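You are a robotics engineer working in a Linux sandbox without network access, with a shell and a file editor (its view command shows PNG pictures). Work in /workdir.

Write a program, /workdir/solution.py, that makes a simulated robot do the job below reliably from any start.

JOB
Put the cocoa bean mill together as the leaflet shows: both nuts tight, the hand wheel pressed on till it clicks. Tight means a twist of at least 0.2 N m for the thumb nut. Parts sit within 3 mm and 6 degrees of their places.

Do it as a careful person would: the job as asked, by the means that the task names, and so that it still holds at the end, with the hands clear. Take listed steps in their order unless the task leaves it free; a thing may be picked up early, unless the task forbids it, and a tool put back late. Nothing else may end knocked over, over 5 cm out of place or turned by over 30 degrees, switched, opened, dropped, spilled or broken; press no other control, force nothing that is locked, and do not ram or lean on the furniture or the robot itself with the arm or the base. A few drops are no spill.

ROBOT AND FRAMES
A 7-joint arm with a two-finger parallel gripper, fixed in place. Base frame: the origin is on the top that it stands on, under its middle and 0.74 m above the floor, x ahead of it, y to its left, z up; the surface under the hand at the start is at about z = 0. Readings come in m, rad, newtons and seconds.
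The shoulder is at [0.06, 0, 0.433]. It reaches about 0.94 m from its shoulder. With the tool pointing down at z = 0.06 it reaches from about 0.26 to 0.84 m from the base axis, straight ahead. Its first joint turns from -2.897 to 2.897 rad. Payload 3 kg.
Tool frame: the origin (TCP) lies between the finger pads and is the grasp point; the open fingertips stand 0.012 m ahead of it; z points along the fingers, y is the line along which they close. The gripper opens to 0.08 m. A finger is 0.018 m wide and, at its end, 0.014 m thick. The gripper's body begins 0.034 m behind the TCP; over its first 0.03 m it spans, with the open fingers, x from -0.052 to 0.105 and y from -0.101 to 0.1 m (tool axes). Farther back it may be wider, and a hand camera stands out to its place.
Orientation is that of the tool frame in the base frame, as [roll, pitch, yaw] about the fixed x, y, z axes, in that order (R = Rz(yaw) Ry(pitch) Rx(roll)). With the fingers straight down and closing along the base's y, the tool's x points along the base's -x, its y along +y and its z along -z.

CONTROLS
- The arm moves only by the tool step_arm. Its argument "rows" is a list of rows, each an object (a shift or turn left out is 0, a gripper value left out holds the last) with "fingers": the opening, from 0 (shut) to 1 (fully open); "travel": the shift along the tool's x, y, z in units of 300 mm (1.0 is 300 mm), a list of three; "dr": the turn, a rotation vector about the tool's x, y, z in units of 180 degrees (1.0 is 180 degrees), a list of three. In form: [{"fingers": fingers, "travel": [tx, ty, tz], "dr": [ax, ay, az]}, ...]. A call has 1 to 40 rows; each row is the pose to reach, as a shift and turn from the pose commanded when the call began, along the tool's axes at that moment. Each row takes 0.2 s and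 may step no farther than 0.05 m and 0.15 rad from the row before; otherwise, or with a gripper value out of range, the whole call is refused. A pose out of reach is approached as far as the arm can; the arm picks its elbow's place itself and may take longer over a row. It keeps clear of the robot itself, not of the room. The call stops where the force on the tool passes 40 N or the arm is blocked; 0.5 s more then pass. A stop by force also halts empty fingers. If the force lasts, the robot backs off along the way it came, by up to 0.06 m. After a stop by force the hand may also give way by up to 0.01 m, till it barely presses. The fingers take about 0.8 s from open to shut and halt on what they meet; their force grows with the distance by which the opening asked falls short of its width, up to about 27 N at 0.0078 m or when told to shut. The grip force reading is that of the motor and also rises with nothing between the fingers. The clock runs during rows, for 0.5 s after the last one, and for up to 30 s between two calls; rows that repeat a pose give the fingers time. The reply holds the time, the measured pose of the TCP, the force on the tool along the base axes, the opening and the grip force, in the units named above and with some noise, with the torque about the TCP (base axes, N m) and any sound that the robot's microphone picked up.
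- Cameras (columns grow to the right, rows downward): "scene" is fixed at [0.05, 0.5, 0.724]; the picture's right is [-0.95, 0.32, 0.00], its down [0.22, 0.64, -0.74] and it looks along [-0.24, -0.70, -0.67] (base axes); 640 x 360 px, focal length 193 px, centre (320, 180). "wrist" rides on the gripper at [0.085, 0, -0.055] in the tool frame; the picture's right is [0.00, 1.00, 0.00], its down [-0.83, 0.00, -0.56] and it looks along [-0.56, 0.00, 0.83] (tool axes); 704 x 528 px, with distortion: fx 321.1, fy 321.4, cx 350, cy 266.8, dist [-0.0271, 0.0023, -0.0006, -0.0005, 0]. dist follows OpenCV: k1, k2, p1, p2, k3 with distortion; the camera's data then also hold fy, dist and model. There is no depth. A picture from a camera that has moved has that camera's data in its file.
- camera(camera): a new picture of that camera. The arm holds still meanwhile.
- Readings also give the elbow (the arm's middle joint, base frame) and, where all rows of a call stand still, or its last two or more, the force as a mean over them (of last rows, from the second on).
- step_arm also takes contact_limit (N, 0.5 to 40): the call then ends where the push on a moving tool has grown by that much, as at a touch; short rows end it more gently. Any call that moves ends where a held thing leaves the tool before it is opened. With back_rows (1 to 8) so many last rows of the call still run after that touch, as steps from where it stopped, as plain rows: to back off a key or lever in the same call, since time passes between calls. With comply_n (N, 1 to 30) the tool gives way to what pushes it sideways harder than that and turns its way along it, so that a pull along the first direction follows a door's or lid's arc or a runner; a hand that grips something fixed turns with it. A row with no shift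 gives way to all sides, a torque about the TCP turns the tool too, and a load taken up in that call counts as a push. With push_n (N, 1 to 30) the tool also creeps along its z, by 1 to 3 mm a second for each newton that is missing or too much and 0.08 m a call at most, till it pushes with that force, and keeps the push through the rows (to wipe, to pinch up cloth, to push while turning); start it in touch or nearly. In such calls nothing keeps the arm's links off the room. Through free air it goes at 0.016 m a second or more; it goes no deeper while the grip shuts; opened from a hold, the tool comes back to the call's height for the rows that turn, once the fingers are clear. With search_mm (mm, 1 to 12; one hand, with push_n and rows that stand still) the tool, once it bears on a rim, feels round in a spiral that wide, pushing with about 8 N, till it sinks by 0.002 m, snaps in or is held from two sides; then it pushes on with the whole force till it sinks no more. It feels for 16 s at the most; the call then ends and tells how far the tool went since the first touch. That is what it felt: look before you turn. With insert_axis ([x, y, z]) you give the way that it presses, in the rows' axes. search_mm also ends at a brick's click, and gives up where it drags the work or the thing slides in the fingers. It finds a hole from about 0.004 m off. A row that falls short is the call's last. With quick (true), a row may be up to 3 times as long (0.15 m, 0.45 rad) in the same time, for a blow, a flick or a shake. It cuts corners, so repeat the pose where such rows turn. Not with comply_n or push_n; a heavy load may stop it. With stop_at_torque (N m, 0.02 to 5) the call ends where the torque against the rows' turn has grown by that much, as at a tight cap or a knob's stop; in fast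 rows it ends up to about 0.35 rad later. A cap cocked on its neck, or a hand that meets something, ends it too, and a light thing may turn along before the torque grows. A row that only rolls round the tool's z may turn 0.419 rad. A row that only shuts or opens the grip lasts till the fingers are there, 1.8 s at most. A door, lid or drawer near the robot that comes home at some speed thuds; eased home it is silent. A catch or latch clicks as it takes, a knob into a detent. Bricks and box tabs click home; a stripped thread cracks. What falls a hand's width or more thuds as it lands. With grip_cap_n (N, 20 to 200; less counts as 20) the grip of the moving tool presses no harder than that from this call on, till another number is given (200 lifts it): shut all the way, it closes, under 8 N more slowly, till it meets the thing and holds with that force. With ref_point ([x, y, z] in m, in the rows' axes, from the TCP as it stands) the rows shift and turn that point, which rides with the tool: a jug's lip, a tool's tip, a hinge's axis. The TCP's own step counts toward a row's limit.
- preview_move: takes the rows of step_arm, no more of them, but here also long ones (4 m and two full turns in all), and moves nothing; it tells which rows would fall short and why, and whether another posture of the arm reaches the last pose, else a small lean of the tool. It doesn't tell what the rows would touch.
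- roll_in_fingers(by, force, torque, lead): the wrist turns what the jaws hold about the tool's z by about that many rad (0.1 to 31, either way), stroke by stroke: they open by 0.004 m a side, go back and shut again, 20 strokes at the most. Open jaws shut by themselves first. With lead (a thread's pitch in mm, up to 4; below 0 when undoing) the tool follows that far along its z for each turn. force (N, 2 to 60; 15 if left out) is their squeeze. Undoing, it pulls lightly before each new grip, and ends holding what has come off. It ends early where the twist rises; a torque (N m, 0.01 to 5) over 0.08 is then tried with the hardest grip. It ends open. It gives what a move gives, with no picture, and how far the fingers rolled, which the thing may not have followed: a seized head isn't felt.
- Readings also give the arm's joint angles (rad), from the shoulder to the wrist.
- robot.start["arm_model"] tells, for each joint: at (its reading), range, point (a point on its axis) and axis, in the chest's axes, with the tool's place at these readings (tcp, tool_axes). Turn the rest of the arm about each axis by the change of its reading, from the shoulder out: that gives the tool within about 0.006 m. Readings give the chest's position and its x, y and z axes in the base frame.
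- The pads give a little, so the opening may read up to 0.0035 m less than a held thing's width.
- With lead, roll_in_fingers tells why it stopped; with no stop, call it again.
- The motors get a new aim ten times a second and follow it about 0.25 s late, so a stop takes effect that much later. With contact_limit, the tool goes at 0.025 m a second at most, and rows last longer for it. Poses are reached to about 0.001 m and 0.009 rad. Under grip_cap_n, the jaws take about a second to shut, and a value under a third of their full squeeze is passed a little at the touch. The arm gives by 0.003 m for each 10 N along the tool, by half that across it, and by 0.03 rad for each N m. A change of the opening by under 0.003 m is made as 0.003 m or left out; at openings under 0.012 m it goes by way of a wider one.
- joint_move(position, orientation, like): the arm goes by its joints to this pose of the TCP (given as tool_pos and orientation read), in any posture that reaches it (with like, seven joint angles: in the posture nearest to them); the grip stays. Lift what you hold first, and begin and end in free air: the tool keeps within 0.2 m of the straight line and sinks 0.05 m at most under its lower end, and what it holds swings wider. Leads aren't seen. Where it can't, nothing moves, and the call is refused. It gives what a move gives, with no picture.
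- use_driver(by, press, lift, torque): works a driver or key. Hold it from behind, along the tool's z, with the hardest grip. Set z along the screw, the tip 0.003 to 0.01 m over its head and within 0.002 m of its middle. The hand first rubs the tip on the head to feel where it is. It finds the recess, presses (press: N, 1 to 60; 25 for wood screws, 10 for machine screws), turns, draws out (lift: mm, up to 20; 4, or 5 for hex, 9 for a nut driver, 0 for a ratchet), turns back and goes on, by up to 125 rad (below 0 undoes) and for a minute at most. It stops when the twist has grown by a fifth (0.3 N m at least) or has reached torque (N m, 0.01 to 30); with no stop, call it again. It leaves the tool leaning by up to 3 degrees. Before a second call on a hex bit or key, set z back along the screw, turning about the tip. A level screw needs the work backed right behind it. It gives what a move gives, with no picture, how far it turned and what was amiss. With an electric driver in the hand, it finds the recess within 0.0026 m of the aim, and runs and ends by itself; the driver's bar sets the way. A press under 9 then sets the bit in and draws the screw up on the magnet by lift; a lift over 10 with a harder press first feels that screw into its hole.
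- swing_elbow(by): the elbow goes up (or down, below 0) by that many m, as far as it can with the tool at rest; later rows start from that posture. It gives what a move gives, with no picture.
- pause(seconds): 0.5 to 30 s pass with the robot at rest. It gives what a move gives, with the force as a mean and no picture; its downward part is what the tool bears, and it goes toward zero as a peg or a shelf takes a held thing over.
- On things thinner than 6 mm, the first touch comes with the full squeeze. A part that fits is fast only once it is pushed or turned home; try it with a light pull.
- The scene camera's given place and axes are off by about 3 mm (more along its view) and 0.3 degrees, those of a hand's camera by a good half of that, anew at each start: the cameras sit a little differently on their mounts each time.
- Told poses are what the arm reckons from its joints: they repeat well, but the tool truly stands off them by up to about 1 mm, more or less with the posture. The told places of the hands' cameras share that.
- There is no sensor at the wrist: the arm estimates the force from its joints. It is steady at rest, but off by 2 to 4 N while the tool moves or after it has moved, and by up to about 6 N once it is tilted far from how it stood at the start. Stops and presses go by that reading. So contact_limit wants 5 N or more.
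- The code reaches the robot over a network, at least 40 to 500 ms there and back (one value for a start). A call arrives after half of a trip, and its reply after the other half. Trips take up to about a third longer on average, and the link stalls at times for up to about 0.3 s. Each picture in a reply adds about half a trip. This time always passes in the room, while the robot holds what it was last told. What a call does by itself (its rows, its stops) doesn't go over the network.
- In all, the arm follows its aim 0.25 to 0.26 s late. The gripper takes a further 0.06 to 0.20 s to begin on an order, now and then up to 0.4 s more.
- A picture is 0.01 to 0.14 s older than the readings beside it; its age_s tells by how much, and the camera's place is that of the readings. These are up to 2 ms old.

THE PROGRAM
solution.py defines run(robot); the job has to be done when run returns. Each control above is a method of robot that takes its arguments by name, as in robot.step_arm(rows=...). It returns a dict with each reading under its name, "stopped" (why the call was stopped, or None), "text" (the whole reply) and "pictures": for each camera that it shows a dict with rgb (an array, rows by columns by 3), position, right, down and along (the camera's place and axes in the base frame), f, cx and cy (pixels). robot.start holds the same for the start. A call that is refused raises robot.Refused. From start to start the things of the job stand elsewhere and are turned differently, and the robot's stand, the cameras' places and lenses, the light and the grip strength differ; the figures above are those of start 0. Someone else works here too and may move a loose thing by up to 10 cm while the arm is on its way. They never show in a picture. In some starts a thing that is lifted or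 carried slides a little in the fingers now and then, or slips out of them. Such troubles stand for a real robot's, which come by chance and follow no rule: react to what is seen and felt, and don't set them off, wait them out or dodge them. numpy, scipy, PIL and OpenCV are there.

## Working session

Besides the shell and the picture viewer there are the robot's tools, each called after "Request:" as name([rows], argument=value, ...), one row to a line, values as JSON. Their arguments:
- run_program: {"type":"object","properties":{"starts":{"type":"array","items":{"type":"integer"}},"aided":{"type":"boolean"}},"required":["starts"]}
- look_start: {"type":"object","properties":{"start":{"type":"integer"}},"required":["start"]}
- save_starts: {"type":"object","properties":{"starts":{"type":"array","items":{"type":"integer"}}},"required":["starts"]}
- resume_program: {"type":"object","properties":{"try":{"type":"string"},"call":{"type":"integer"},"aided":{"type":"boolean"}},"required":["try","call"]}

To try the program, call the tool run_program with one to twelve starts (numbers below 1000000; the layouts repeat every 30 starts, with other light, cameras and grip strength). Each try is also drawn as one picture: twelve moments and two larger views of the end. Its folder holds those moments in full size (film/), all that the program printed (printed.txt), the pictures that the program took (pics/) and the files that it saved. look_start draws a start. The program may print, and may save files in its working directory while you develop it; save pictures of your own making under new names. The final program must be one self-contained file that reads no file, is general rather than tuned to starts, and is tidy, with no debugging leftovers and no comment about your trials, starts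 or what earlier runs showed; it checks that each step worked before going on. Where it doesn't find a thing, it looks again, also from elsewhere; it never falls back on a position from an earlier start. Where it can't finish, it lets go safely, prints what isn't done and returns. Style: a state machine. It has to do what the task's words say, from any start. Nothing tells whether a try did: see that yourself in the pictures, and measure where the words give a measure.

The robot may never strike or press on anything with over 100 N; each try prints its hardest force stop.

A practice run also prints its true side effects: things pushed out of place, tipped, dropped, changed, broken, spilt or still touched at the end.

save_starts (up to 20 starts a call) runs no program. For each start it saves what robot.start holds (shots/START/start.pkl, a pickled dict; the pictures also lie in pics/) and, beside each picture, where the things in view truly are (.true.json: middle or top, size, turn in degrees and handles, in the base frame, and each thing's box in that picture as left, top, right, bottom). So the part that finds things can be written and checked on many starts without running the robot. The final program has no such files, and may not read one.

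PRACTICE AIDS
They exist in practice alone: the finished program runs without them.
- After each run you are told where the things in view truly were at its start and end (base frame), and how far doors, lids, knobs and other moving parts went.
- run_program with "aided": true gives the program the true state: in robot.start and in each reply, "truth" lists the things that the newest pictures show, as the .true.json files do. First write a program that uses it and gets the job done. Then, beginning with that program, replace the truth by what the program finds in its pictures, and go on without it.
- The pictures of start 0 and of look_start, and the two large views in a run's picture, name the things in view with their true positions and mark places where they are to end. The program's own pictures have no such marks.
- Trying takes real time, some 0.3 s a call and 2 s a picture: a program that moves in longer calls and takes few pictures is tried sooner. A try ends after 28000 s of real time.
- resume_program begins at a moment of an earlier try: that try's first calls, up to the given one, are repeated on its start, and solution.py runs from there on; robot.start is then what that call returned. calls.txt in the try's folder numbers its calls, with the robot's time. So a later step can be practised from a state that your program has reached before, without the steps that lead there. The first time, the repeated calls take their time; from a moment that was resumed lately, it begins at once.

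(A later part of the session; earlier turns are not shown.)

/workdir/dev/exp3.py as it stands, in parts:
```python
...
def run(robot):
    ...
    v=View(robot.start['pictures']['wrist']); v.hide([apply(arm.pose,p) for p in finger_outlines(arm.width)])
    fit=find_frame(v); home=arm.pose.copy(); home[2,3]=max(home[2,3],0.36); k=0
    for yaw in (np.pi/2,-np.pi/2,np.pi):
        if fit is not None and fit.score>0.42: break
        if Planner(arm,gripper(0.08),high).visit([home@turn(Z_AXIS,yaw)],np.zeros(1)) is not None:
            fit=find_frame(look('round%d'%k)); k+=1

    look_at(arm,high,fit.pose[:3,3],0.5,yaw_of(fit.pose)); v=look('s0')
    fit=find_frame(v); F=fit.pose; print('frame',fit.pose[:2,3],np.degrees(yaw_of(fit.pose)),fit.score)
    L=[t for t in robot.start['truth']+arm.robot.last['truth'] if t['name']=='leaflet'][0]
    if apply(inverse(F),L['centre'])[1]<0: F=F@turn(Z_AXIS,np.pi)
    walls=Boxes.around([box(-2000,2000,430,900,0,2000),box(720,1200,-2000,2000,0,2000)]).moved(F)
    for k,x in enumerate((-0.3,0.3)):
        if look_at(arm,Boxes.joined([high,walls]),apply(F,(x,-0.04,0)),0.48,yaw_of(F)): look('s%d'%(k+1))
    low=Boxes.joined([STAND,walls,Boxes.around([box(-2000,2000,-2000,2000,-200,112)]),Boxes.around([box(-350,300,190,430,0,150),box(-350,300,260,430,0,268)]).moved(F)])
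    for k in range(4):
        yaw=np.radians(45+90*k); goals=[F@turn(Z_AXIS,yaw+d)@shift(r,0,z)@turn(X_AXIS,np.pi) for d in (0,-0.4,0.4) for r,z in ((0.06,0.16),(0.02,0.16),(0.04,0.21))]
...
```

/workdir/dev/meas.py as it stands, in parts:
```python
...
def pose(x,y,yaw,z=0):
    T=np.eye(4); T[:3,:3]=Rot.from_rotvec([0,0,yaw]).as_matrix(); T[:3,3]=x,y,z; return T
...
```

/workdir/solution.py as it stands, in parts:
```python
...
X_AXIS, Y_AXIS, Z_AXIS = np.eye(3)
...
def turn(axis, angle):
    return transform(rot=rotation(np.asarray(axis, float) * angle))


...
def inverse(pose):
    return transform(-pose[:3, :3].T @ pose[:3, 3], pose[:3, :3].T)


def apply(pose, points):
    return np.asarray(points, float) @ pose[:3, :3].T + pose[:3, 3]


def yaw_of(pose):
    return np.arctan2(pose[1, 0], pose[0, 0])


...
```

Request:
run_program(starts=[1,2,3,4,5,6,7,8,9,11,12,13], aided=true)

```text
start 1: the program ran to its end; ended at 24 s after 18 calls; force stops 0; side effects: none; picture: runs/011_start1/film.png
truly, at the start (base frame, m): brass bearing block middle [0.574, 0.059, 0.009], turned -38.0 degrees; clamp bar middle [0.487, -0.03, 0.006], turned 63.0 degrees; brass bearing block middle [0.376, 0.316, 0.009], turned -49.0 degrees; clamp bar middle [0.284, 0.318, 0.006], turned -144.0 degrees; drive roller middle [0.309, -0.045, 0.027], turned -24.0 degrees; idle roller middle [0.245, -0.026, 0.027], turned -24.0 degrees; bean hopper middle [0.812, 0.42, 0.054], turned 32.0 degrees; nib pan middle [0.476, 0.428, 0.015], turned -52.0 degrees; thumb nut middle [0.351, 0.143, 0.008], turned 47.0 degrees; thumb nut middle [0.597, 0.246, 0.008], turned -32.0 degrees; hand wheel middle [0.554, 0.169, 0.015], turned -14.0 degrees; leaflet middle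 [0.243, 0.51, 0.133], turned 41.0 degrees
truly, at the end (base frame, m): brass bearing block middle [0.574, 0.059, 0.009], turned -38.0 degrees; clamp bar middle [0.487, -0.03, 0.006], turned 63.0 degrees; brass bearing block middle [0.376, 0.316, 0.009], turned -49.0 degrees; clamp bar middle [0.284, 0.318, 0.006], turned -144.0 degrees; drive roller middle [0.309, -0.045, 0.027], turned -24.0 degrees; idle roller middle [0.245, -0.026, 0.027], turned -24.0 degrees; bean hopper middle [0.812, 0.42, 0.054], turned 32.0 degrees; nib pan middle [0.476, 0.428, 0.015], turned -52.0 degrees; thumb nut middle [0.597, 0.246, 0.008], turned -32.0 degrees; hand wheel middle [0.554, 0.169, 0.015], turned -14.0 degrees; leaflet middle [0.243, 0.51, 0.133], turned 41.0 degrees; roller rest middle [0.276, -0.04, 0.015], turned 66.0 degrees
frame [0.46812454 0.28310037] 45.01273679088286 0.70083225

start 2: the program ran to its end; ended at 39 s after 22 calls; force stops 0; side effects: none; picture: runs/011_start2/film.png
truly, at the start (base frame, m): brass bearing block middle [0.468, 0.097, 0.009], turned 88.0 degrees; clamp bar middle [0.527, 0.039, 0.006], turned -72.0 degrees; brass bearing block middle [0.292, -0.106, 0.009], turned 93.0 degrees; clamp bar middle [0.187, 0.172, 0.006], turned -12.0 degrees; drive roller middle [0.262, 0.055, 0.027], turned -54.0 degrees; idle roller middle [0.216, 0.103, 0.027], turned -54.0 degrees; bean hopper middle [0.715, 0.477, 0.054], turned 74.0 degrees; nib pan middle [0.555, 0.322, 0.015], turned -101.0 degrees; thumb nut middle [0.671, 0.206, 0.008], turned 141.0 degrees; hand wheel middle [0.525, 0.172, 0.015], turned 12.0 degrees; roller rest middle [0.236, 0.075, 0.015], turned 36.0 degrees
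truly, at the end (base frame, m): brass bearing block middle [0.468, 0.097, 0.009], turned 88.0 degrees; clamp bar middle [0.527, 0.039, 0.006], turned -72.0 degrees; brass bearing block middle [0.292, -0.106, 0.009], turned 93.0 degrees; clamp bar middle [0.187, 0.172, 0.006], turned -12.0 degrees; drive roller middle [0.262, 0.055, 0.027], turned -54.0 degrees; idle roller middle [0.216, 0.103, 0.027], turned -54.0 degrees; bean hopper middle [0.715, 0.477, 0.054], turned 74.0 degrees; nib pan middle [0.555, 0.322, 0.015], turned -101.0 degrees; thumb nut middle [0.671, 0.206, 0.008], turned 141.0 degrees; thumb nut middle [0.478, 0.418, 0.008], turned -85.0 degrees; hand wheel middle [0.525, 0.172, 0.015], turned 12.0 degrees; roller rest middle [0.236, 0.075, 0.015], turned 36.0 degrees; leaflet middle [0.185, 0.44, 0.133], turned 45.0 degrees
frame [0.39881835 0.21088992] 44.88982710491468 0.6805066

start 3: the program ran to its end; ended at 47 s after 19 calls; force stops 0; side effects: none; picture: runs/011_start3/film.png
truly, at the start (base frame, m): brass bearing block middle [0.51, 0.41, 0.009], turned -79.0 degrees; brass bearing block middle [0.475, 0.064, 0.009], turned -8.0 degrees; drive roller middle [0.245, 0.256, 0.027], turned -97.0 degrees; idle roller middle [0.243, 0.323, 0.027], turned -97.0 degrees; bean hopper middle [0.841, 0.388, 0.054], turned -150.0 degrees; nib pan middle [0.387, 0.403, 0.015], turned 98.0 degrees; thumb nut middle [0.682, 0.357, 0.008], turned 85.0 degrees; thumb nut middle [0.53, 0.125, 0.008], turned 18.0 degrees; hand wheel middle [0.643, 0.241, 0.015], turned 138.0 degrees; roller rest middle [0.239, 0.289, 0.015], turned -7.0 degrees; leaflet middle [0.5, 0.583, 0.133], turned -3.0 degrees
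truly, at the end (base frame, m): brass bearing block middle [0.51, 0.41, 0.009], turned -79.0 degrees; clamp bar middle [0.256, 0.415, 0.006], turned 35.0 degrees; brass bearing block middle [0.475, 0.064, 0.009], turned -8.0 degrees; drive roller middle [0.245, 0.256, 0.027], turned -97.0 degrees; idle roller middle [0.243, 0.323, 0.027], turned -97.0 degrees; bean hopper middle [0.841, 0.388, 0.054], turned -150.0 degrees; nib pan middle [0.387, 0.403, 0.015], turned 98.0 degrees; thumb nut middle [0.682, 0.357, 0.008], turned 85.0 degrees; thumb nut middle [0.53, 0.125, 0.008], turned 18.0 degrees; hand wheel middle [0.643, 0.241, 0.015], turned 138.0 degrees; roller rest middle [0.239, 0.289, 0.015], turned -7.0 degrees; leaflet middle [0.5, 0.583, 0.133], turned -3.0 degrees
frame [0.49812985 0.26991053] -0.188099980076783 0.45176047

start 4: the program ran to its end; ended at 34 s after 19 calls; force stops 0; side effects: none; picture: runs/011_start4/film.png
truly, at the start (base frame, m): brass bearing block middle [0.437, 0.225, 0.009], turned 156.0 degrees; clamp bar middle [0.105, 0.552, 0.006], turned -28.0 degrees; brass bearing block middle [0.259, 0.515, 0.009], turned 65.0 degrees; clamp bar middle [0.34, 0.545, 0.006], turned 60.0 degrees; drive roller middle [0.256, 0.706, 0.027], turned 172.0 degrees; idle roller middle [0.323, 0.706, 0.027], turned 172.0 degrees; bean hopper middle [0.313, -0.052, 0.054], turned 65.0 degrees; nib pan middle [0.397, 0.103, 0.015], turned -59.0 degrees; thumb nut middle [0.427, 0.389, 0.008], turned -75.0 degrees; thumb nut middle [0.161, 0.214, 0.008], turned -30.0 degrees; hand wheel middle [0.238, 0.236, 0.015], turned -121.0 degrees
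truly, at the end (base frame, m): brass bearing block middle [0.437, 0.225, 0.009], turned 156.0 degrees; clamp bar middle [0.105, 0.552, 0.006], turned -28.0 degrees; brass bearing block middle [0.259, 0.515, 0.009], turned 65.0 degrees; clamp bar middle [0.34, 0.545, 0.006], turned 60.0 degrees; drive roller middle [0.256, 0.706, 0.027], turned 172.0 degrees; idle roller middle [0.323, 0.706, 0.027], turned 172.0 degrees; bean hopper middle [0.313, -0.052, 0.054], turned 65.0 degrees; nib pan middle [0.397, 0.103, 0.015], turned -59.0 degrees; thumb nut middle [0.427, 0.389, 0.008], turned -75.0 degrees; hand wheel middle [0.238, 0.236, 0.015], turned -121.0 degrees; leaflet middle [0.594, 0.39, 0.133], turned -91.0 degrees; roller rest middle [0.289, 0.71, 0.015], turned -98.0 degrees
frame [0.26677784 0.37046705] 89.95832368241645 0.7147464

start 5: the program ran to its end; ended at 35 s after 19 calls; force stops 0; side effects: none; picture: runs/011_start5/film.png
truly, at the start (base frame, m): brass bearing block middle [0.135, 0.672, 0.009], turned 39.0 degrees; clamp bar middle [0.153, 0.437, 0.006], turned -169.0 degrees; brass bearing block middle [0.355, 0.602, 0.009], turned -7.0 degrees; clamp bar middle [0.225, 0.64, 0.006], turned -76.0 degrees; drive roller middle [0.233, 0.747, 0.027], turned -165.0 degrees; idle roller middle [0.295, 0.772, 0.027], turned -165.0 degrees; bean hopper middle [0.351, 0.367, 0.054], turned -62.0 degrees; nib pan middle [0.042, 0.391, 0.015], turned -158.0 degrees; thumb nut middle [0.19, 0.224, 0.008], turned 156.0 degrees; thumb nut middle [0.175, 0.091, 0.008], turned -113.0 degrees; hand wheel middle [0.349, 0.11, 0.015], turned 95.0 degrees; roller rest middle [0.262, 0.764, 0.015], turned -75.0 degrees
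truly, at the end (base frame, m): brass bearing block middle [0.135, 0.672, 0.009], turned 39.0 degrees; clamp bar middle [0.153, 0.437, 0.006], turned -169.0 degrees; brass bearing block middle [0.355, 0.602, 0.009], turned -7.0 degrees; clamp bar middle [0.225, 0.64, 0.006], turned -76.0 degrees; drive roller middle [0.233, 0.747, 0.027], turned -165.0 degrees; idle roller middle [0.295, 0.772, 0.027], turned -165.0 degrees; bean hopper middle [0.351, 0.367, 0.054], turned -62.0 degrees; nib pan middle [0.042, 0.391, 0.015], turned -158.0 degrees; thumb nut middle [0.19, 0.224, 0.008], turned 156.0 degrees; roller rest middle [0.262, 0.764, 0.015], turned -75.0 degrees; leaflet middle [0.581, 0.575, 0.133], turned -91.0 degrees
frame [0.2672061  0.47035018] 89.96335020339417 0.6886243

start 6: the program ran to its end; ended at 40 s after 19 calls; force stops 0; side effects: none; picture: runs/011_start6/film.png
truly, at the start (base frame, m): brass bearing block middle [0.353, 0.166, 0.009], turned -73.0 degrees; clamp bar middle [0.256, 0.3, 0.006], turned 34.0 degrees; brass bearing block middle [0.402, 0.095, 0.009], turned 46.0 degrees; clamp bar middle [0.319, 0.259, 0.006], turned -12.0 degrees; drive roller middle [0.134, 0.278, 0.027], turned -112.0 degrees; idle roller middle [0.151, 0.343, 0.027], turned -112.0 degrees; bean hopper middle [0.745, 0.367, 0.054], turned 31.0 degrees; nib pan middle [0.609, 0.095, 0.015], turned 27.0 degrees; thumb nut middle [0.367, 0.411, 0.008], turned -166.0 degrees; thumb nut middle [0.4, 0.34, 0.008], turned 78.0 degrees; hand wheel middle [0.63, 0.24, 0.015], turned -16.0 degrees; leaflet middle [0.468, 0.559, 0.133], turned 0.0 degrees; roller rest middle [0.138, 0.311, 0.015], turned -22.0 degrees
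truly, at the end (base frame, m): brass bearing block middle [0.353, 0.166, 0.009], turned -73.0 degrees; clamp bar middle [0.256, 0.3, 0.006], turned 34.0 degrees; brass bearing block middle [0.402, 0.095, 0.009], turned 46.0 degrees; clamp bar middle [0.319, 0.259, 0.006], turned -12.0 degrees; drive roller middle [0.134, 0.278, 0.027], turned -112.0 degrees; idle roller middle [0.151, 0.343, 0.027], turned -112.0 degrees; bean hopper middle [0.745, 0.367, 0.054], turned 31.0 degrees; nib pan middle [0.609, 0.095, 0.015], turned 27.0 degrees; thumb nut middle [0.367, 0.411, 0.008], turned -166.0 degrees; thumb nut middle [0.4, 0.34, 0.008], turned 78.0 degrees; hand wheel middle [0.63, 0.24, 0.015], turned -16.0 degrees; leaflet middle [0.468, 0.559, 0.133], turned 0.0 degrees; roller rest middle [0.138, 0.311, 0.015], turned -22.0 degrees
frame [0.47846648 0.26804281] -0.0557995560971065 0.75124484

start 7: the program ran to its end; ended at 37 s after 19 calls; force stops 0; side effects: none; picture: runs/011_start7/film.png
truly, at the start (base frame, m): brass bearing block middle [0.358, 0.124, 0.009], turned 166.0 degrees; clamp bar middle [0.368, 0.443, 0.006], turned -74.0 degrees; brass bearing block middle [0.345, 0.212, 0.009], turned 87.0 degrees; clamp bar middle [0.348, 0.352, 0.006], turned 25.0 degrees; drive roller middle [0.201, 0.251, 0.027], turned -124.0 degrees; idle roller middle [0.23, 0.311, 0.027], turned -124.0 degrees; bean hopper middle [0.697, 0.172, 0.054], turned -73.0 degrees; nib pan middle [0.572, 0.398, 0.015], turned 17.0 degrees; thumb nut middle [0.444, 0.129, 0.008], turned 115.0 degrees; thumb nut middle [0.589, 0.178, 0.008], turned 15.0 degrees; hand wheel middle [0.736, 0.305, 0.015], turned 152.0 degrees; roller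 rest middle [0.212, 0.283, 0.015], turned -34.0 degrees; leaflet middle [0.504, 0.582, 0.133], turned 1.0 degrees
truly, at the end (base frame, m): brass bearing block middle [0.358, 0.124, 0.009], turned 166.0 degrees; clamp bar middle [0.368, 0.443, 0.006], turned -74.0 degrees; brass bearing block middle [0.345, 0.212, 0.009], turned 87.0 degrees; clamp bar middle [0.348, 0.352, 0.006], turned 25.0 degrees; drive roller middle [0.201, 0.251, 0.027], turned -124.0 degrees; idle roller middle [0.23, 0.311, 0.027], turned -124.0 degrees; bean hopper middle [0.697, 0.172, 0.054], turned -73.0 degrees; nib pan middle [0.572, 0.398, 0.015], turned 17.0 degrees; thumb nut middle [0.444, 0.129, 0.008], turned 115.0 degrees; thumb nut middle [0.589, 0.178, 0.008], turned 15.0 degrees; hand wheel middle [0.736, 0.305, 0.015], turned 152.0 degrees; leaflet middle [0.504, 0.582, 0.133], turned 1.0 degrees; roller rest middle [0.212, 0.283, 0.015], turned -34.0 degrees
frame [0.51155854 0.26819104] -0.06346135718054507 0.35091522

start 8: the program ran to its end; ended at 31 s after 18 calls; force stops 0; side effects: none; picture: runs/011_start8/film.png
truly, at the start (base frame, m): brass bearing block middle [0.317, 0.178, 0.009], turned 14.0 degrees; clamp bar middle [0.497, 0.415, 0.006], turned -153.0 degrees; brass bearing block middle [0.243, 0.292, 0.009], turned -77.0 degrees; clamp bar middle [0.29, 0.382, 0.006], turned 120.0 degrees; drive roller middle [0.059, 0.296, 0.027], turned -121.0 degrees; idle roller middle [0.085, 0.357, 0.027], turned -121.0 degrees; bean hopper middle [0.897, 0.235, 0.054], turned 98.0 degrees; nib pan middle [0.761, 0.442, 0.015], turned 71.0 degrees; thumb nut middle [0.707, 0.33, 0.008], turned -70.0 degrees; thumb nut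 middle [0.271, 0.144, 0.008], turned 86.0 degrees; hand wheel middle [0.414, 0.147, 0.015], turned 17.0 degrees
truly, at the end (base frame, m): brass bearing block middle [0.317, 0.178, 0.009], turned 14.0 degrees; clamp bar middle [0.497, 0.415, 0.006], turned -153.0 degrees; brass bearing block middle [0.243, 0.292, 0.009], turned -77.0 degrees; clamp bar middle [0.29, 0.382, 0.006], turned 120.0 degrees; drive roller middle [0.059, 0.296, 0.027], turned -121.0 degrees; idle roller middle [0.085, 0.357, 0.027], turned -121.0 degrees; bean hopper middle [0.897, 0.235, 0.054], turned 98.0 degrees; nib pan middle [0.761, 0.442, 0.015], turned 71.0 degrees; thumb nut middle [0.707, 0.33, 0.008], turned -70.0 degrees; thumb nut middle [0.271, 0.144, 0.008], turned 86.0 degrees; hand wheel middle [0.414, 0.147, 0.015], turned 17.0 degrees; leaflet middle [0.45, 0.581, 0.133], turned -3.0 degrees; roller rest middle [0.068, 0.328, 0.015], turned -31.0 degrees
frame [0.43107563 0.26661784] -0.08438848551792343 0.70811224

start 9: the program ran to its end; ended at 33 s after 18 calls; force stops 0; side effects: none; picture: runs/011_start9/film.png
truly, at the start (base frame, m): brass bearing block middle [0.378, 0.238, 0.009], turned 169.0 degrees; clamp bar middle [0.584, 0.198, 0.006], turned -55.0 degrees; brass bearing block middle [0.526, 0.269, 0.009], turned -155.0 degrees; clamp bar middle [0.55, 0.04, 0.006], turned -45.0 degrees; drive roller middle [0.62, 0.495, 0.027], turned 105.0 degrees; idle roller middle [0.645, 0.434, 0.027], turned 105.0 degrees; bean hopper middle [0.281, -0.227, 0.054], turned 25.0 degrees; nib pan middle [0.393, -0.092, 0.015], turned 132.0 degrees; thumb nut middle [0.624, 0.151, 0.008], turned -106.0 degrees; thumb nut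 middle [0.369, 0.021, 0.008], turned -94.0 degrees; hand wheel middle [0.336, 0.313, 0.015], turned -32.0 degrees
truly, at the end (base frame, m): brass bearing block middle [0.378, 0.238, 0.009], turned 169.0 degrees; clamp bar middle [0.584, 0.198, 0.006], turned -55.0 degrees; brass bearing block middle [0.526, 0.269, 0.009], turned -155.0 degrees; clamp bar middle [0.55, 0.04, 0.006], turned -45.0 degrees; drive roller middle [0.62, 0.495, 0.027], turned 105.0 degrees; idle roller middle [0.645, 0.434, 0.027], turned 105.0 degrees; bean hopper middle [0.281, -0.227, 0.054], turned 25.0 degrees; nib pan middle [0.393, -0.092, 0.015], turned 132.0 degrees; thumb nut middle [0.624, 0.151, 0.008], turned -106.0 degrees; thumb nut middle [0.369, 0.021, 0.008], turned -94.0 degrees; hand wheel middle [0.336, 0.313, 0.015], turned -32.0 degrees; leaflet middle [0.72, 0.009, 0.133], turned -130.0 degrees; roller rest middle [0.637, 0.466, 0.015], turned -165.0 degrees
frame [0.4487346  0.14365377] 45.02643250315002 0.61424285

start 11: the program crashed; ended at 3 s after 2 calls; force stops 0; side effects: none; picture: runs/011_start11/film.png
truly, at the start (base frame, m): brass bearing block middle [0.671, 0.263, 0.009], turned 129.0 degrees; clamp bar middle [0.152, 0.228, 0.006], turned -5.0 degrees; brass bearing block middle [0.271, 0.249, 0.009], turned -130.0 degrees; clamp bar middle [0.345, 0.327, 0.006], turned -61.0 degrees; drive roller middle [0.283, -0.003, 0.027], turned -72.0 degrees; idle roller middle [0.254, 0.058, 0.027], turned -72.0 degrees; bean hopper middle [0.823, 0.423, 0.054], turned -108.0 degrees; nib pan middle [0.599, 0.478, 0.015], turned -84.0 degrees; thumb nut middle [0.449, 0.074, 0.008], turned 4.0 degrees; thumb nut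 middle [0.377, 0.199, 0.008], turned -104.0 degrees; hand wheel middle [0.534, 0.359, 0.015], turned 108.0 degrees; roller rest middle [0.265, 0.025, 0.015], turned 18.0 degrees
truly, at the end (base frame, m): brass bearing block middle [0.671, 0.263, 0.009], turned 129.0 degrees; clamp bar middle [0.152, 0.228, 0.006], turned -5.0 degrees; brass bearing block middle [0.271, 0.249, 0.009], turned -130.0 degrees; clamp bar middle [0.345, 0.327, 0.006], turned -61.0 degrees; drive roller middle [0.283, -0.003, 0.027], turned -72.0 degrees; idle roller middle [0.254, 0.058, 0.027], turned -72.0 degrees; bean hopper middle [0.823, 0.423, 0.054], turned -108.0 degrees; nib pan middle [0.599, 0.478, 0.015], turned -84.0 degrees; thumb nut middle [0.449, 0.074, 0.008], turned 4.0 degrees; thumb nut middle [0.377, 0.199, 0.008], turned -104.0 degrees; hand wheel middle [0.534, 0.359, 0.015], turned 108.0 degrees
frame [0.46779248 0.28156444] 45.195475819825 0.7318388
Traceback (most recent call last):
  File "solution.py", line 795, in run
    L=[t for t in robot.start['truth']+arm.robot.last['truth'] if t['name']=='leaflet'][0]
      ~~~~~~~~~~~~~~~~~~~~~~~~~~~~~~~~~~~~~~~~~~~~~~~~~~~~~~~~~~~~~~~~~~~~~~~~~~~~~~~~~^^^
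IndexError: list index out of range

start 12: the program ran to its end; ended at 30 s after 19 calls; force stops 0; side effects: none; picture: runs/011_start12/film.png
truly, at the start (base frame, m): brass bearing block middle [0.355, 0.172, 0.009], turned 102.0 degrees; clamp bar middle [0.382, 0.344, 0.006], turned 4.0 degrees; brass bearing block middle [0.33, 0.3, 0.009], turned -141.0 degrees; clamp bar middle [0.633, 0.205, 0.006], turned 5.0 degrees; drive roller middle [0.308, -0.021, 0.027], turned -23.0 degrees; idle roller middle [0.244, -0.003, 0.027], turned -23.0 degrees; bean hopper middle [0.718, 0.57, 0.054], turned -152.0 degrees; nib pan middle [0.528, 0.522, 0.015], turned 12.0 degrees; thumb nut middle [0.691, 0.139, 0.008], turned -69.0 degrees; thumb nut middle [0.755, 0.301, 0.008], turned -37.0 degrees; hand wheel middle [0.679, 0.393, 0.015], turned 172.0 degrees; leaflet middle [0.202, 0.478, 0.133], turned 42.0 degrees
truly, at the end (base frame, m): brass bearing block middle [0.355, 0.172, 0.009], turned 102.0 degrees; clamp bar middle [0.382, 0.344, 0.006], turned 4.0 degrees; brass bearing block middle [0.33, 0.3, 0.009], turned -141.0 degrees; clamp bar middle [0.633, 0.205, 0.006], turned 5.0 degrees; drive roller middle [0.308, -0.021, 0.027], turned -23.0 degrees; idle roller middle [0.244, -0.003, 0.027], turned -23.0 degrees; bean hopper middle [0.718, 0.57, 0.054], turned -152.0 degrees; nib pan middle [0.528, 0.522, 0.015], turned 12.0 degrees; thumb nut middle [0.691, 0.139, 0.008], turned -69.0 degrees; hand wheel middle [0.679, 0.393, 0.015], turned 172.0 degrees; leaflet middle [0.202, 0.478, 0.133], turned 42.0 degrees; roller rest middle [0.275, -0.017, 0.015], turned 67.0 degrees
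frame [0.46724398 0.27822352] 44.789711938754536 0.66650957

start 13: the program ran to its end; ended at 37 s after 19 calls; force stops 0; side effects: none; picture: runs/011_start13/film.png
truly, at the start (base frame, m): brass bearing block middle [0.148, 0.583, 0.009], turned 86.0 degrees; clamp bar middle [0.375, 0.195, 0.006], turned -66.0 degrees; brass bearing block middle [0.372, 0.74, 0.009], turned 179.0 degrees; clamp bar middle [0.072, 0.434, 0.006], turned -35.0 degrees; drive roller middle [0.325, 0.59, 0.027], turned -167.0 degrees; idle roller middle [0.387, 0.614, 0.027], turned -167.0 degrees; bean hopper middle [0.433, 0.026, 0.054], turned 105.0 degrees; nib pan middle [0.219, 0.043, 0.015], turned 53.0 degrees; thumb nut middle [0.252, 0.494, 0.008], turned -16.0 degrees; thumb nut middle [0.154, 0.231, 0.008], turned -50.0 degrees; hand wheel middle [0.274, 0.219, 0.015], turned -101.0 degrees; roller rest middle [0.354, 0.606, 0.015], turned -77.0 degrees; leaflet middle [0.574, 0.414, 0.133], turned -88.0 degrees
truly, at the end (base frame, m): brass bearing block middle [0.148, 0.583, 0.009], turned 86.0 degrees; clamp bar middle [0.375, 0.195, 0.006], turned -66.0 degrees; brass bearing block middle [0.372, 0.74, 0.009], turned 179.0 degrees; clamp bar middle [0.072, 0.434, 0.006], turned -35.0 degrees; drive roller middle [0.325, 0.59, 0.027], turned -167.0 degrees; idle roller middle [0.387, 0.614, 0.027], turned -167.0 degrees; bean hopper middle [0.433, 0.026, 0.054], turned 105.0 degrees; nib pan middle [0.219, 0.043, 0.015], turned 53.0 degrees; thumb nut middle [0.252, 0.494, 0.008], turned -16.0 degrees; hand wheel middle [0.274, 0.219, 0.015], turned -101.0 degrees; roller rest middle [0.354, 0.606, 0.015], turned -77.0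 degrees; leaflet middle [0.574, 0.414, 0.133], turned -88.0 degrees
frame [0.26679077 0.34797827] 89.74393020823734 0.40559837
```

```bash
cd /workdir && python3 - <<'EOF'
s=open('dev/exp3.py').read()
s=s.replace("""    L=[t for t in robot.start['truth']+arm.robot.last['truth'] if t['name']=='leaflet'][0]
    if apply(inverse(F),L['centre'])[1]<0: F=F@turn(Z_AXIS,np.pi)
""","""    L=[t for t in robot.start['truth']+arm.robot.last['truth'] if t['name'] in('leaflet','roller rest')][0]
    if apply(inverse(F),L['centre'])@((0,1,0) if L['name']=='leaflet' else (-1,0,0))<0: F=F@turn(Z_AXIS,np.pi)
""").replace("; print('frame',fit.pose[:2,3],np.degrees(yaw_of(fit.pose)),fit.score)","")
open('dev/exp3.py','w').write(s)
EOF
cat src/*.py dev/exp3.py > solution.py
```

```text
(no output)
```

Request:
run_program(starts=[11,14,15,16,17,18,19,20,21], aided=true)

```text
start 11: the program ran to its end; ended at 24 s after 18 calls; force stops 0; side effects: none; picture: runs/012_start11/film.png
truly, at the start (base frame, m): brass bearing block middle [0.671, 0.263, 0.009], turned 129.0 degrees; clamp bar middle [0.152, 0.228, 0.006], turned -5.0 degrees; brass bearing block middle [0.271, 0.249, 0.009], turned -130.0 degrees; clamp bar middle [0.345, 0.327, 0.006], turned -61.0 degrees; drive roller middle [0.283, -0.003, 0.027], turned -72.0 degrees; idle roller middle [0.254, 0.058, 0.027], turned -72.0 degrees; bean hopper middle [0.823, 0.423, 0.054], turned -108.0 degrees; nib pan middle [0.599, 0.478, 0.015], turned -84.0 degrees; thumb nut middle [0.449, 0.074, 0.008], turned 4.0 degrees; thumb nut middle [0.377, 0.199, 0.008], turned -104.0 degrees; hand wheel middle [0.534, 0.359, 0.015], turned 108.0 degrees; roller rest middle [0.265, 0.025, 0.015],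 turned 18.0 degrees
truly, at the end (base frame, m): brass bearing block middle [0.671, 0.263, 0.009], turned 129.0 degrees; clamp bar middle [0.152, 0.228, 0.006], turned -5.0 degrees; brass bearing block middle [0.271, 0.249, 0.009], turned -130.0 degrees; clamp bar middle [0.345, 0.327, 0.006], turned -61.0 degrees; drive roller middle [0.283, -0.003, 0.027], turned -72.0 degrees; idle roller middle [0.254, 0.058, 0.027], turned -72.0 degrees; bean hopper middle [0.823, 0.423, 0.054], turned -108.0 degrees; nib pan middle [0.599, 0.478, 0.015], turned -84.0 degrees; thumb nut middle [0.449, 0.074, 0.008], turned 4.0 degrees; thumb nut middle [0.377, 0.199, 0.008], turned -104.0 degrees; hand wheel middle [0.534, 0.359, 0.015], turned 108.0 degrees; leaflet middle [0.245, 0.526, 0.133], turned 47.0 degrees; roller rest middle [0.265, 0.025, 0.015], turned 18.0 degrees

start 14: the program ran to its end; ended at 44 s after 23 calls; force stops 0; side effects: none; picture: runs/012_start14/film.png
truly, at the start (base frame, m): brass bearing block middle [0.806, -0.38, 0.009], turned 63.0 degrees; clamp bar middle [0.635, -0.167, 0.006], turned -119.0 degrees; brass bearing block middle [0.781, -0.093, 0.009], turned -7.0 degrees; clamp bar middle [0.672, -0.337, 0.006], turned -100.0 degrees; drive roller middle [0.791, -0.22, 0.027], turned 88.0 degrees; idle roller middle [0.798, -0.287, 0.027], turned 88.0 degrees; bean hopper middle [0.276, -0.078, 0.054], turned -72.0 degrees; nib pan middle [0.15, -0.277, 0.015], turned -162.0 degrees; thumb nut middle [0.496, -0.377, 0.008], turned -83.0 degrees; hand wheel middle [0.51, -0.082, 0.015], turned 158.0 degrees; leaflet middle [0.53, -0.574, 0.133], turned -177.0 degrees
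truly, at the end (base frame, m): brass bearing block middle [0.806, -0.38, 0.009], turned 63.0 degrees; clamp bar middle [0.635, -0.167, 0.006], turned -119.0 degrees; brass bearing block middle [0.781, -0.093, 0.009], turned -7.0 degrees; clamp bar middle [0.672, -0.337, 0.006], turned -100.0 degrees; drive roller middle [0.791, -0.22, 0.027], turned 88.0 degrees; idle roller middle [0.798, -0.287, 0.027], turned 88.0 degrees; bean hopper middle [0.276, -0.078, 0.054], turned -72.0 degrees; nib pan middle [0.15, -0.277, 0.015], turned -162.0 degrees; thumb nut middle [0.496, -0.377, 0.008], turned -83.0 degrees; hand wheel middle [0.51, -0.082, 0.015], turned 158.0 degrees; leaflet middle [0.53, -0.574, 0.133], turned -177.0 degrees; roller rest middle [0.799, -0.253, 0.015], turned 178.0 degrees

start 15: the program ran to its end; ended at 33 s after 19 calls; force stops 0; side effects: none; picture: runs/012_start15/film.png
truly, at the start (base frame, m): brass bearing block middle [0.453, 0.701, 0.009], turned -176.0 degrees; clamp bar middle [0.34, 0.724, 0.006], turned 17.0 degrees; brass bearing block middle [0.385, 0.513, 0.009], turned -32.0 degrees; clamp bar middle [0.425, 0.406, 0.006], turned 174.0 degrees; drive roller middle [0.149, 0.699, 0.027], turned 159.0 degrees; idle roller middle [0.213, 0.684, 0.027], turned 159.0 degrees; bean hopper middle [0.347, 0.052, 0.054], turned 116.0 degrees; nib pan middle [0.371, 0.255, 0.015], turned 180.0 degrees; thumb nut middle [0.121, 0.479, 0.008], turned 117.0 degrees; thumb nut middle [0.062, 0.237, 0.008], turned -13.0 degrees; hand wheel middle [0.152, 0.318, 0.015], turned -77.0 degrees
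truly, at the end (base frame, m): brass bearing block middle [0.453, 0.701, 0.009], turned -176.0 degrees; clamp bar middle [0.34, 0.724, 0.006], turned 17.0 degrees; brass bearing block middle [0.385, 0.513, 0.009], turned -32.0 degrees; clamp bar middle [0.425, 0.406, 0.006], turned 174.0 degrees; drive roller middle [0.149, 0.699, 0.027], turned 159.0 degrees; idle roller middle [0.213, 0.684, 0.027], turned 159.0 degrees; bean hopper middle [0.347, 0.052, 0.054], turned 116.0 degrees; nib pan middle [0.371, 0.255, 0.015], turned 180.0 degrees; thumb nut middle [0.121, 0.479, 0.008], turned 117.0 degrees; thumb nut middle [0.062, 0.237, 0.008], turned -13.0 degrees; hand wheel middle [0.152, 0.318, 0.015], turned -77.0 degrees; roller rest middle [0.182, 0.696, 0.015], turned -111.0 degrees; leaflet middle [0.599, 0.556, 0.133], turned -91.0 degrees

start 16: the program ran to its end; ended at 43 s after 19 calls; force stops 0; side effects: none; picture: runs/012_start16/film.png
truly, at the start (base frame, m): brass bearing block middle [0.509, 0.42, 0.009], turned 116.0 degrees; clamp bar middle [0.454, 0.139, 0.006], turned 95.0 degrees; brass bearing block middle [0.382, 0.078, 0.009], turned -58.0 degrees; drive roller middle [0.277, 0.3, 0.027], turned -119.0 degrees; idle roller middle [0.301, 0.362, 0.027], turned -119.0 degrees; bean hopper middle [0.624, 0.03, 0.054], turned -148.0 degrees; nib pan middle [0.878, 0.129, 0.015], turned -64.0 degrees; thumb nut middle [0.599, 0.18, 0.008], turned 102.0 degrees; hand wheel middle [0.829, 0.336, 0.015], turned 69.0 degrees
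truly, at the end (base frame, m): brass bearing block middle [0.509, 0.42, 0.009], turned 116.0 degrees; clamp bar middle [0.454, 0.139, 0.006], turned 95.0 degrees; brass bearing block middle [0.382, 0.078, 0.009], turned -58.0 degrees; clamp bar middle [0.1, 0.38, 0.006], turned -15.0 degrees; drive roller middle [0.277, 0.3, 0.027], turned -119.0 degrees; idle roller middle [0.301, 0.362, 0.027], turned -119.0 degrees; bean hopper middle [0.624, 0.03, 0.054], turned -148.0 degrees; nib pan middle [0.878, 0.129, 0.015], turned -64.0 degrees; thumb nut middle [0.599, 0.18, 0.008], turned 102.0 degrees; thumb nut middle [0.398, 0.358, 0.008], turned 41.0 degrees; hand wheel middle [0.829, 0.336, 0.015], turned 69.0 degrees; roller rest middle [0.284, 0.333, 0.015], turned -29.0 degrees; leaflet middle [0.496, 0.58, 0.133], turned -1.0 degrees

start 17: the program ran to its end; ended at 37 s after 19 calls; force stops 0; side effects: none; picture: runs/012_start17/film.png
truly, at the start (base frame, m): brass bearing block middle [0.666, 0.083, 0.009], turned 13.0 degrees; clamp bar middle [0.391, -0.046, 0.006], turned 168.0 degrees; clamp bar middle [0.456, 0.261, 0.006], turned -24.0 degrees; drive roller middle [0.286, 0.206, 0.027], turned -93.0 degrees; idle roller middle [0.281, 0.273, 0.027], turned -93.0 degrees; bean hopper middle [0.923, 0.093, 0.054], turned -134.0 degrees; nib pan middle [0.77, 0.053, 0.015], turned -139.0 degrees; thumb nut middle [0.517, 0.02, 0.008], turned -163.0 degrees; hand wheel middle [0.608, 0.255, 0.015], turned -150.0 degrees
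truly, at the end (base frame, m): brass bearing block middle [0.666, 0.083, 0.009], turned 13.0 degrees; clamp bar middle [0.391, -0.046, 0.006], turned 168.0 degrees; clamp bar middle [0.456, 0.261, 0.006], turned -24.0 degrees; drive roller middle [0.286, 0.206, 0.027], turned -93.0 degrees; idle roller middle [0.281, 0.273, 0.027], turned -93.0 degrees; bean hopper middle [0.923, 0.093, 0.054], turned -134.0 degrees; nib pan middle [0.77, 0.053, 0.015], turned -139.0 degrees; thumb nut middle [0.517, 0.02, 0.008], turned -163.0 degrees; hand wheel middle [0.608, 0.255, 0.015], turned -150.0 degrees; roller rest middle [0.279, 0.239, 0.015], turned -3.0 degrees; leaflet middle [0.407, 0.473, 0.133], turned 8.0 degrees

start 18: the program crashed; ended at 4 s after 2 calls; force stops 0; side effects: none; picture: runs/012_start18/film.png
truly, at the start (base frame, m): brass bearing block middle [0.395, 0.018, 0.009], turned -167.0 degrees; clamp bar middle [0.435, -0.237, 0.006], turned -179.0 degrees; brass bearing block middle [0.332, -0.07, 0.009], turned 47.0 degrees; clamp bar middle [0.324, 0.052, 0.006], turned -96.0 degrees; drive roller middle [0.245, -0.21, 0.027], turned -92.0 degrees; idle roller middle [0.238, -0.144, 0.027], turned -92.0 degrees; bean hopper middle [0.904, -0.071, 0.054], turned 180.0 degrees; nib pan middle [0.746, -0.015, 0.015], turned -62.0 degrees; thumb nut middle [0.593, 0.078, 0.008], turned -173.0 degrees; thumb nut middle [0.759, -0.199, 0.008], turned -144.0 degrees; hand wheel middle [0.536, -0.235, 0.015], turned -110.0 degrees; roller rest middle [0.237, -0.178, 0.015], turned -2.0 degrees
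truly, at the end (base frame, m): brass bearing block middle [0.395, 0.018, 0.009], turned -167.0 degrees; clamp bar middle [0.435, -0.237, 0.006], turned -179.0 degrees; brass bearing block middle [0.332, -0.07, 0.009], turned 47.0 degrees; clamp bar middle [0.324, 0.052, 0.006], turned -96.0 degrees; drive roller middle [0.245, -0.21, 0.027], turned -92.0 degrees; idle roller middle [0.238, -0.144, 0.027], turned -92.0 degrees; bean hopper middle [0.904, -0.071, 0.054], turned 180.0 degrees; nib pan middle [0.746, -0.015, 0.015], turned -62.0 degrees; thumb nut middle [0.593, 0.078, 0.008], turned -173.0 degrees; thumb nut middle [0.759, -0.199, 0.008], turned -144.0 degrees; hand wheel middle [0.536, -0.235, 0.015], turned -110.0 degrees; leaflet middle [0.394, 0.257, 0.133], turned -4.0 degrees
Traceback (most recent call last):
  File "solution.py", line 794, in run
    fit=find_frame(v); F=fit.pose
                         ^^^^^^^^
AttributeError: 'NoneType' object has no attribute 'pose'

start 19: the program ran to its end; ended at 38 s after 19 calls; force stops 0; side effects: none; picture: runs/012_start19/film.png
truly, at the start (base frame, m): brass bearing block middle [0.323, -0.134, 0.009], turned 157.0 degrees; clamp bar middle [0.593, -0.262, 0.006], turned 125.0 degrees; brass bearing block middle [0.447, -0.068, 0.009], turned -59.0 degrees; clamp bar middle [0.608, -0.122, 0.006], turned 149.0 degrees; drive roller middle [0.344, 0.051, 0.027], turned -130.0 degrees; idle roller middle [0.379, 0.107, 0.027], turned -130.0 degrees; bean hopper middle [0.854, -0.29, 0.054], turned -61.0 degrees; nib pan middle [0.654, -0.315, 0.015], turned -44.0 degrees; thumb nut middle [0.547, -0.401, 0.008], turned -41.0 degrees; thumb nut middle [0.778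, -0.201, 0.008], turned 111.0 degrees; hand wheel middle [0.434, -0.455, 0.015], turned 153.0 degrees
truly, at the end (base frame, m): brass bearing block middle [0.323, -0.134, 0.009], turned 157.0 degrees; clamp bar middle [0.593, -0.262, 0.006], turned 125.0 degrees; brass bearing block middle [0.447, -0.068, 0.009], turned -59.0 degrees; clamp bar middle [0.608, -0.122, 0.006], turned 149.0 degrees; drive roller middle [0.344, 0.051, 0.027], turned -130.0 degrees; idle roller middle [0.379, 0.107, 0.027], turned -130.0 degrees; bean hopper middle [0.854, -0.29, 0.054], turned -61.0 degrees; nib pan middle [0.654, -0.315, 0.015], turned -44.0 degrees; thumb nut middle [0.778, -0.201, 0.008], turned 111.0 degrees; hand wheel middle [0.434, -0.455, 0.015], turned 153.0 degrees; leaflet middle [0.647, 0.097, 0.133], turned -39.0 degrees; roller rest middle [0.358, 0.081, 0.015], turned -40.0 degrees

start 20: the program ran to its end; ended at 40 s after 21 calls; force stops 0; side effects: none; picture: runs/012_start20/film.png
truly, at the start (base frame, m): brass bearing block middle [0.674, 0.218, 0.009], turned 123.0 degrees; clamp bar middle [0.827, 0.248, 0.006], turned 29.0 degrees; brass bearing block middle [0.604, 0.035, 0.009], turned -114.0 degrees; clamp bar middle [0.572, 0.457, 0.006], turned -32.0 degrees; drive roller middle [0.692, 0.411, 0.027], turned 141.0 degrees; idle roller middle [0.749, 0.376, 0.027], turned 141.0 degrees; bean hopper middle [0.332, -0.176, 0.054], turned 10.0 degrees; nib pan middle [0.212, 0.054, 0.015], turned -54.0 degrees; thumb nut middle [0.502, 0.319, 0.008], turned 163.0 degrees; thumb nut middle [0.343, 0.008, 0.008], turned 94.0 degrees; hand wheel middle [0.353, 0.157, 0.015], turned -70.0 degrees; leaflet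 middle [0.798, -0.036, 0.133], turned -139.0 degrees
truly, at the end (base frame, m): brass bearing block middle [0.674, 0.218, 0.009], turned 123.0 degrees; clamp bar middle [0.827, 0.248, 0.006], turned 29.0 degrees; brass bearing block middle [0.604, 0.035, 0.009], turned -114.0 degrees; clamp bar middle [0.572, 0.457, 0.006], turned -32.0 degrees; drive roller middle [0.692, 0.411, 0.027], turned 141.0 degrees; idle roller middle [0.749, 0.376, 0.027], turned 141.0 degrees; nib pan middle [0.212, 0.054, 0.015], turned -54.0 degrees; thumb nut middle [0.502, 0.319, 0.008], turned 163.0 degrees; thumb nut middle [0.343, 0.008, 0.008], turned 94.0 degrees; hand wheel middle [0.353, 0.157, 0.015], turned -70.0 degrees; leaflet middle [0.798, -0.036, 0.133], turned -139.0 degrees; roller rest middle [0.723, 0.398, 0.015], turned -129.0 degrees

start 21: the program ran to its end; ended at 41 s after 19 calls; force stops 0; side effects: none; picture: runs/012_start21/film.png
truly, at the start (base frame, m): brass bearing block middle [0.634, 0.224, 0.009], turned -29.0 degrees; clamp bar middle [0.423, 0.127, 0.006], turned 118.0 degrees; brass bearing block middle [0.474, 0.373, 0.009], turned 77.0 degrees; clamp bar middle [0.299, 0.118, 0.006], turned 175.0 degrees; bean hopper middle [0.553, 0.088, 0.054], turned -93.0 degrees; nib pan middle [0.767, 0.35, 0.015], turned -31.0 degrees; thumb nut middle [0.627, 0.394, 0.008], turned -153.0 degrees; thumb nut middle [0.478, 0.444, 0.008], turned 135.0 degrees; hand wheel middle [0.676, 0.038, 0.015], turned -19.0 degrees
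truly, at the end (base frame, m): brass bearing block middle [0.634, 0.224, 0.009], turned -29.0 degrees; clamp bar middle [0.423, 0.127, 0.006], turned 118.0 degrees; brass bearing block middle [0.474, 0.373, 0.009], turned 77.0 degrees; clamp bar middle [0.299, 0.118, 0.006], turned 175.0 degrees; drive roller middle [0.225, 0.317, 0.027], turned -84.0 degrees; idle roller middle [0.21, 0.382, 0.027], turned -84.0 degrees; bean hopper middle [0.553, 0.088, 0.054], turned -93.0 degrees; nib pan middle [0.767, 0.35, 0.015], turned -31.0 degrees; thumb nut middle [0.627, 0.394, 0.008], turned -153.0 degrees; thumb nut middle [0.478, 0.444, 0.008], turned 135.0 degrees; hand wheel middle [0.676, 0.038, 0.015], turned -19.0 degrees; leaflet middle [0.516, 0.595, 0.133], turned -3.0 degrees; roller rest middle [0.213, 0.348, 0.015], turned 6.0 degrees
```

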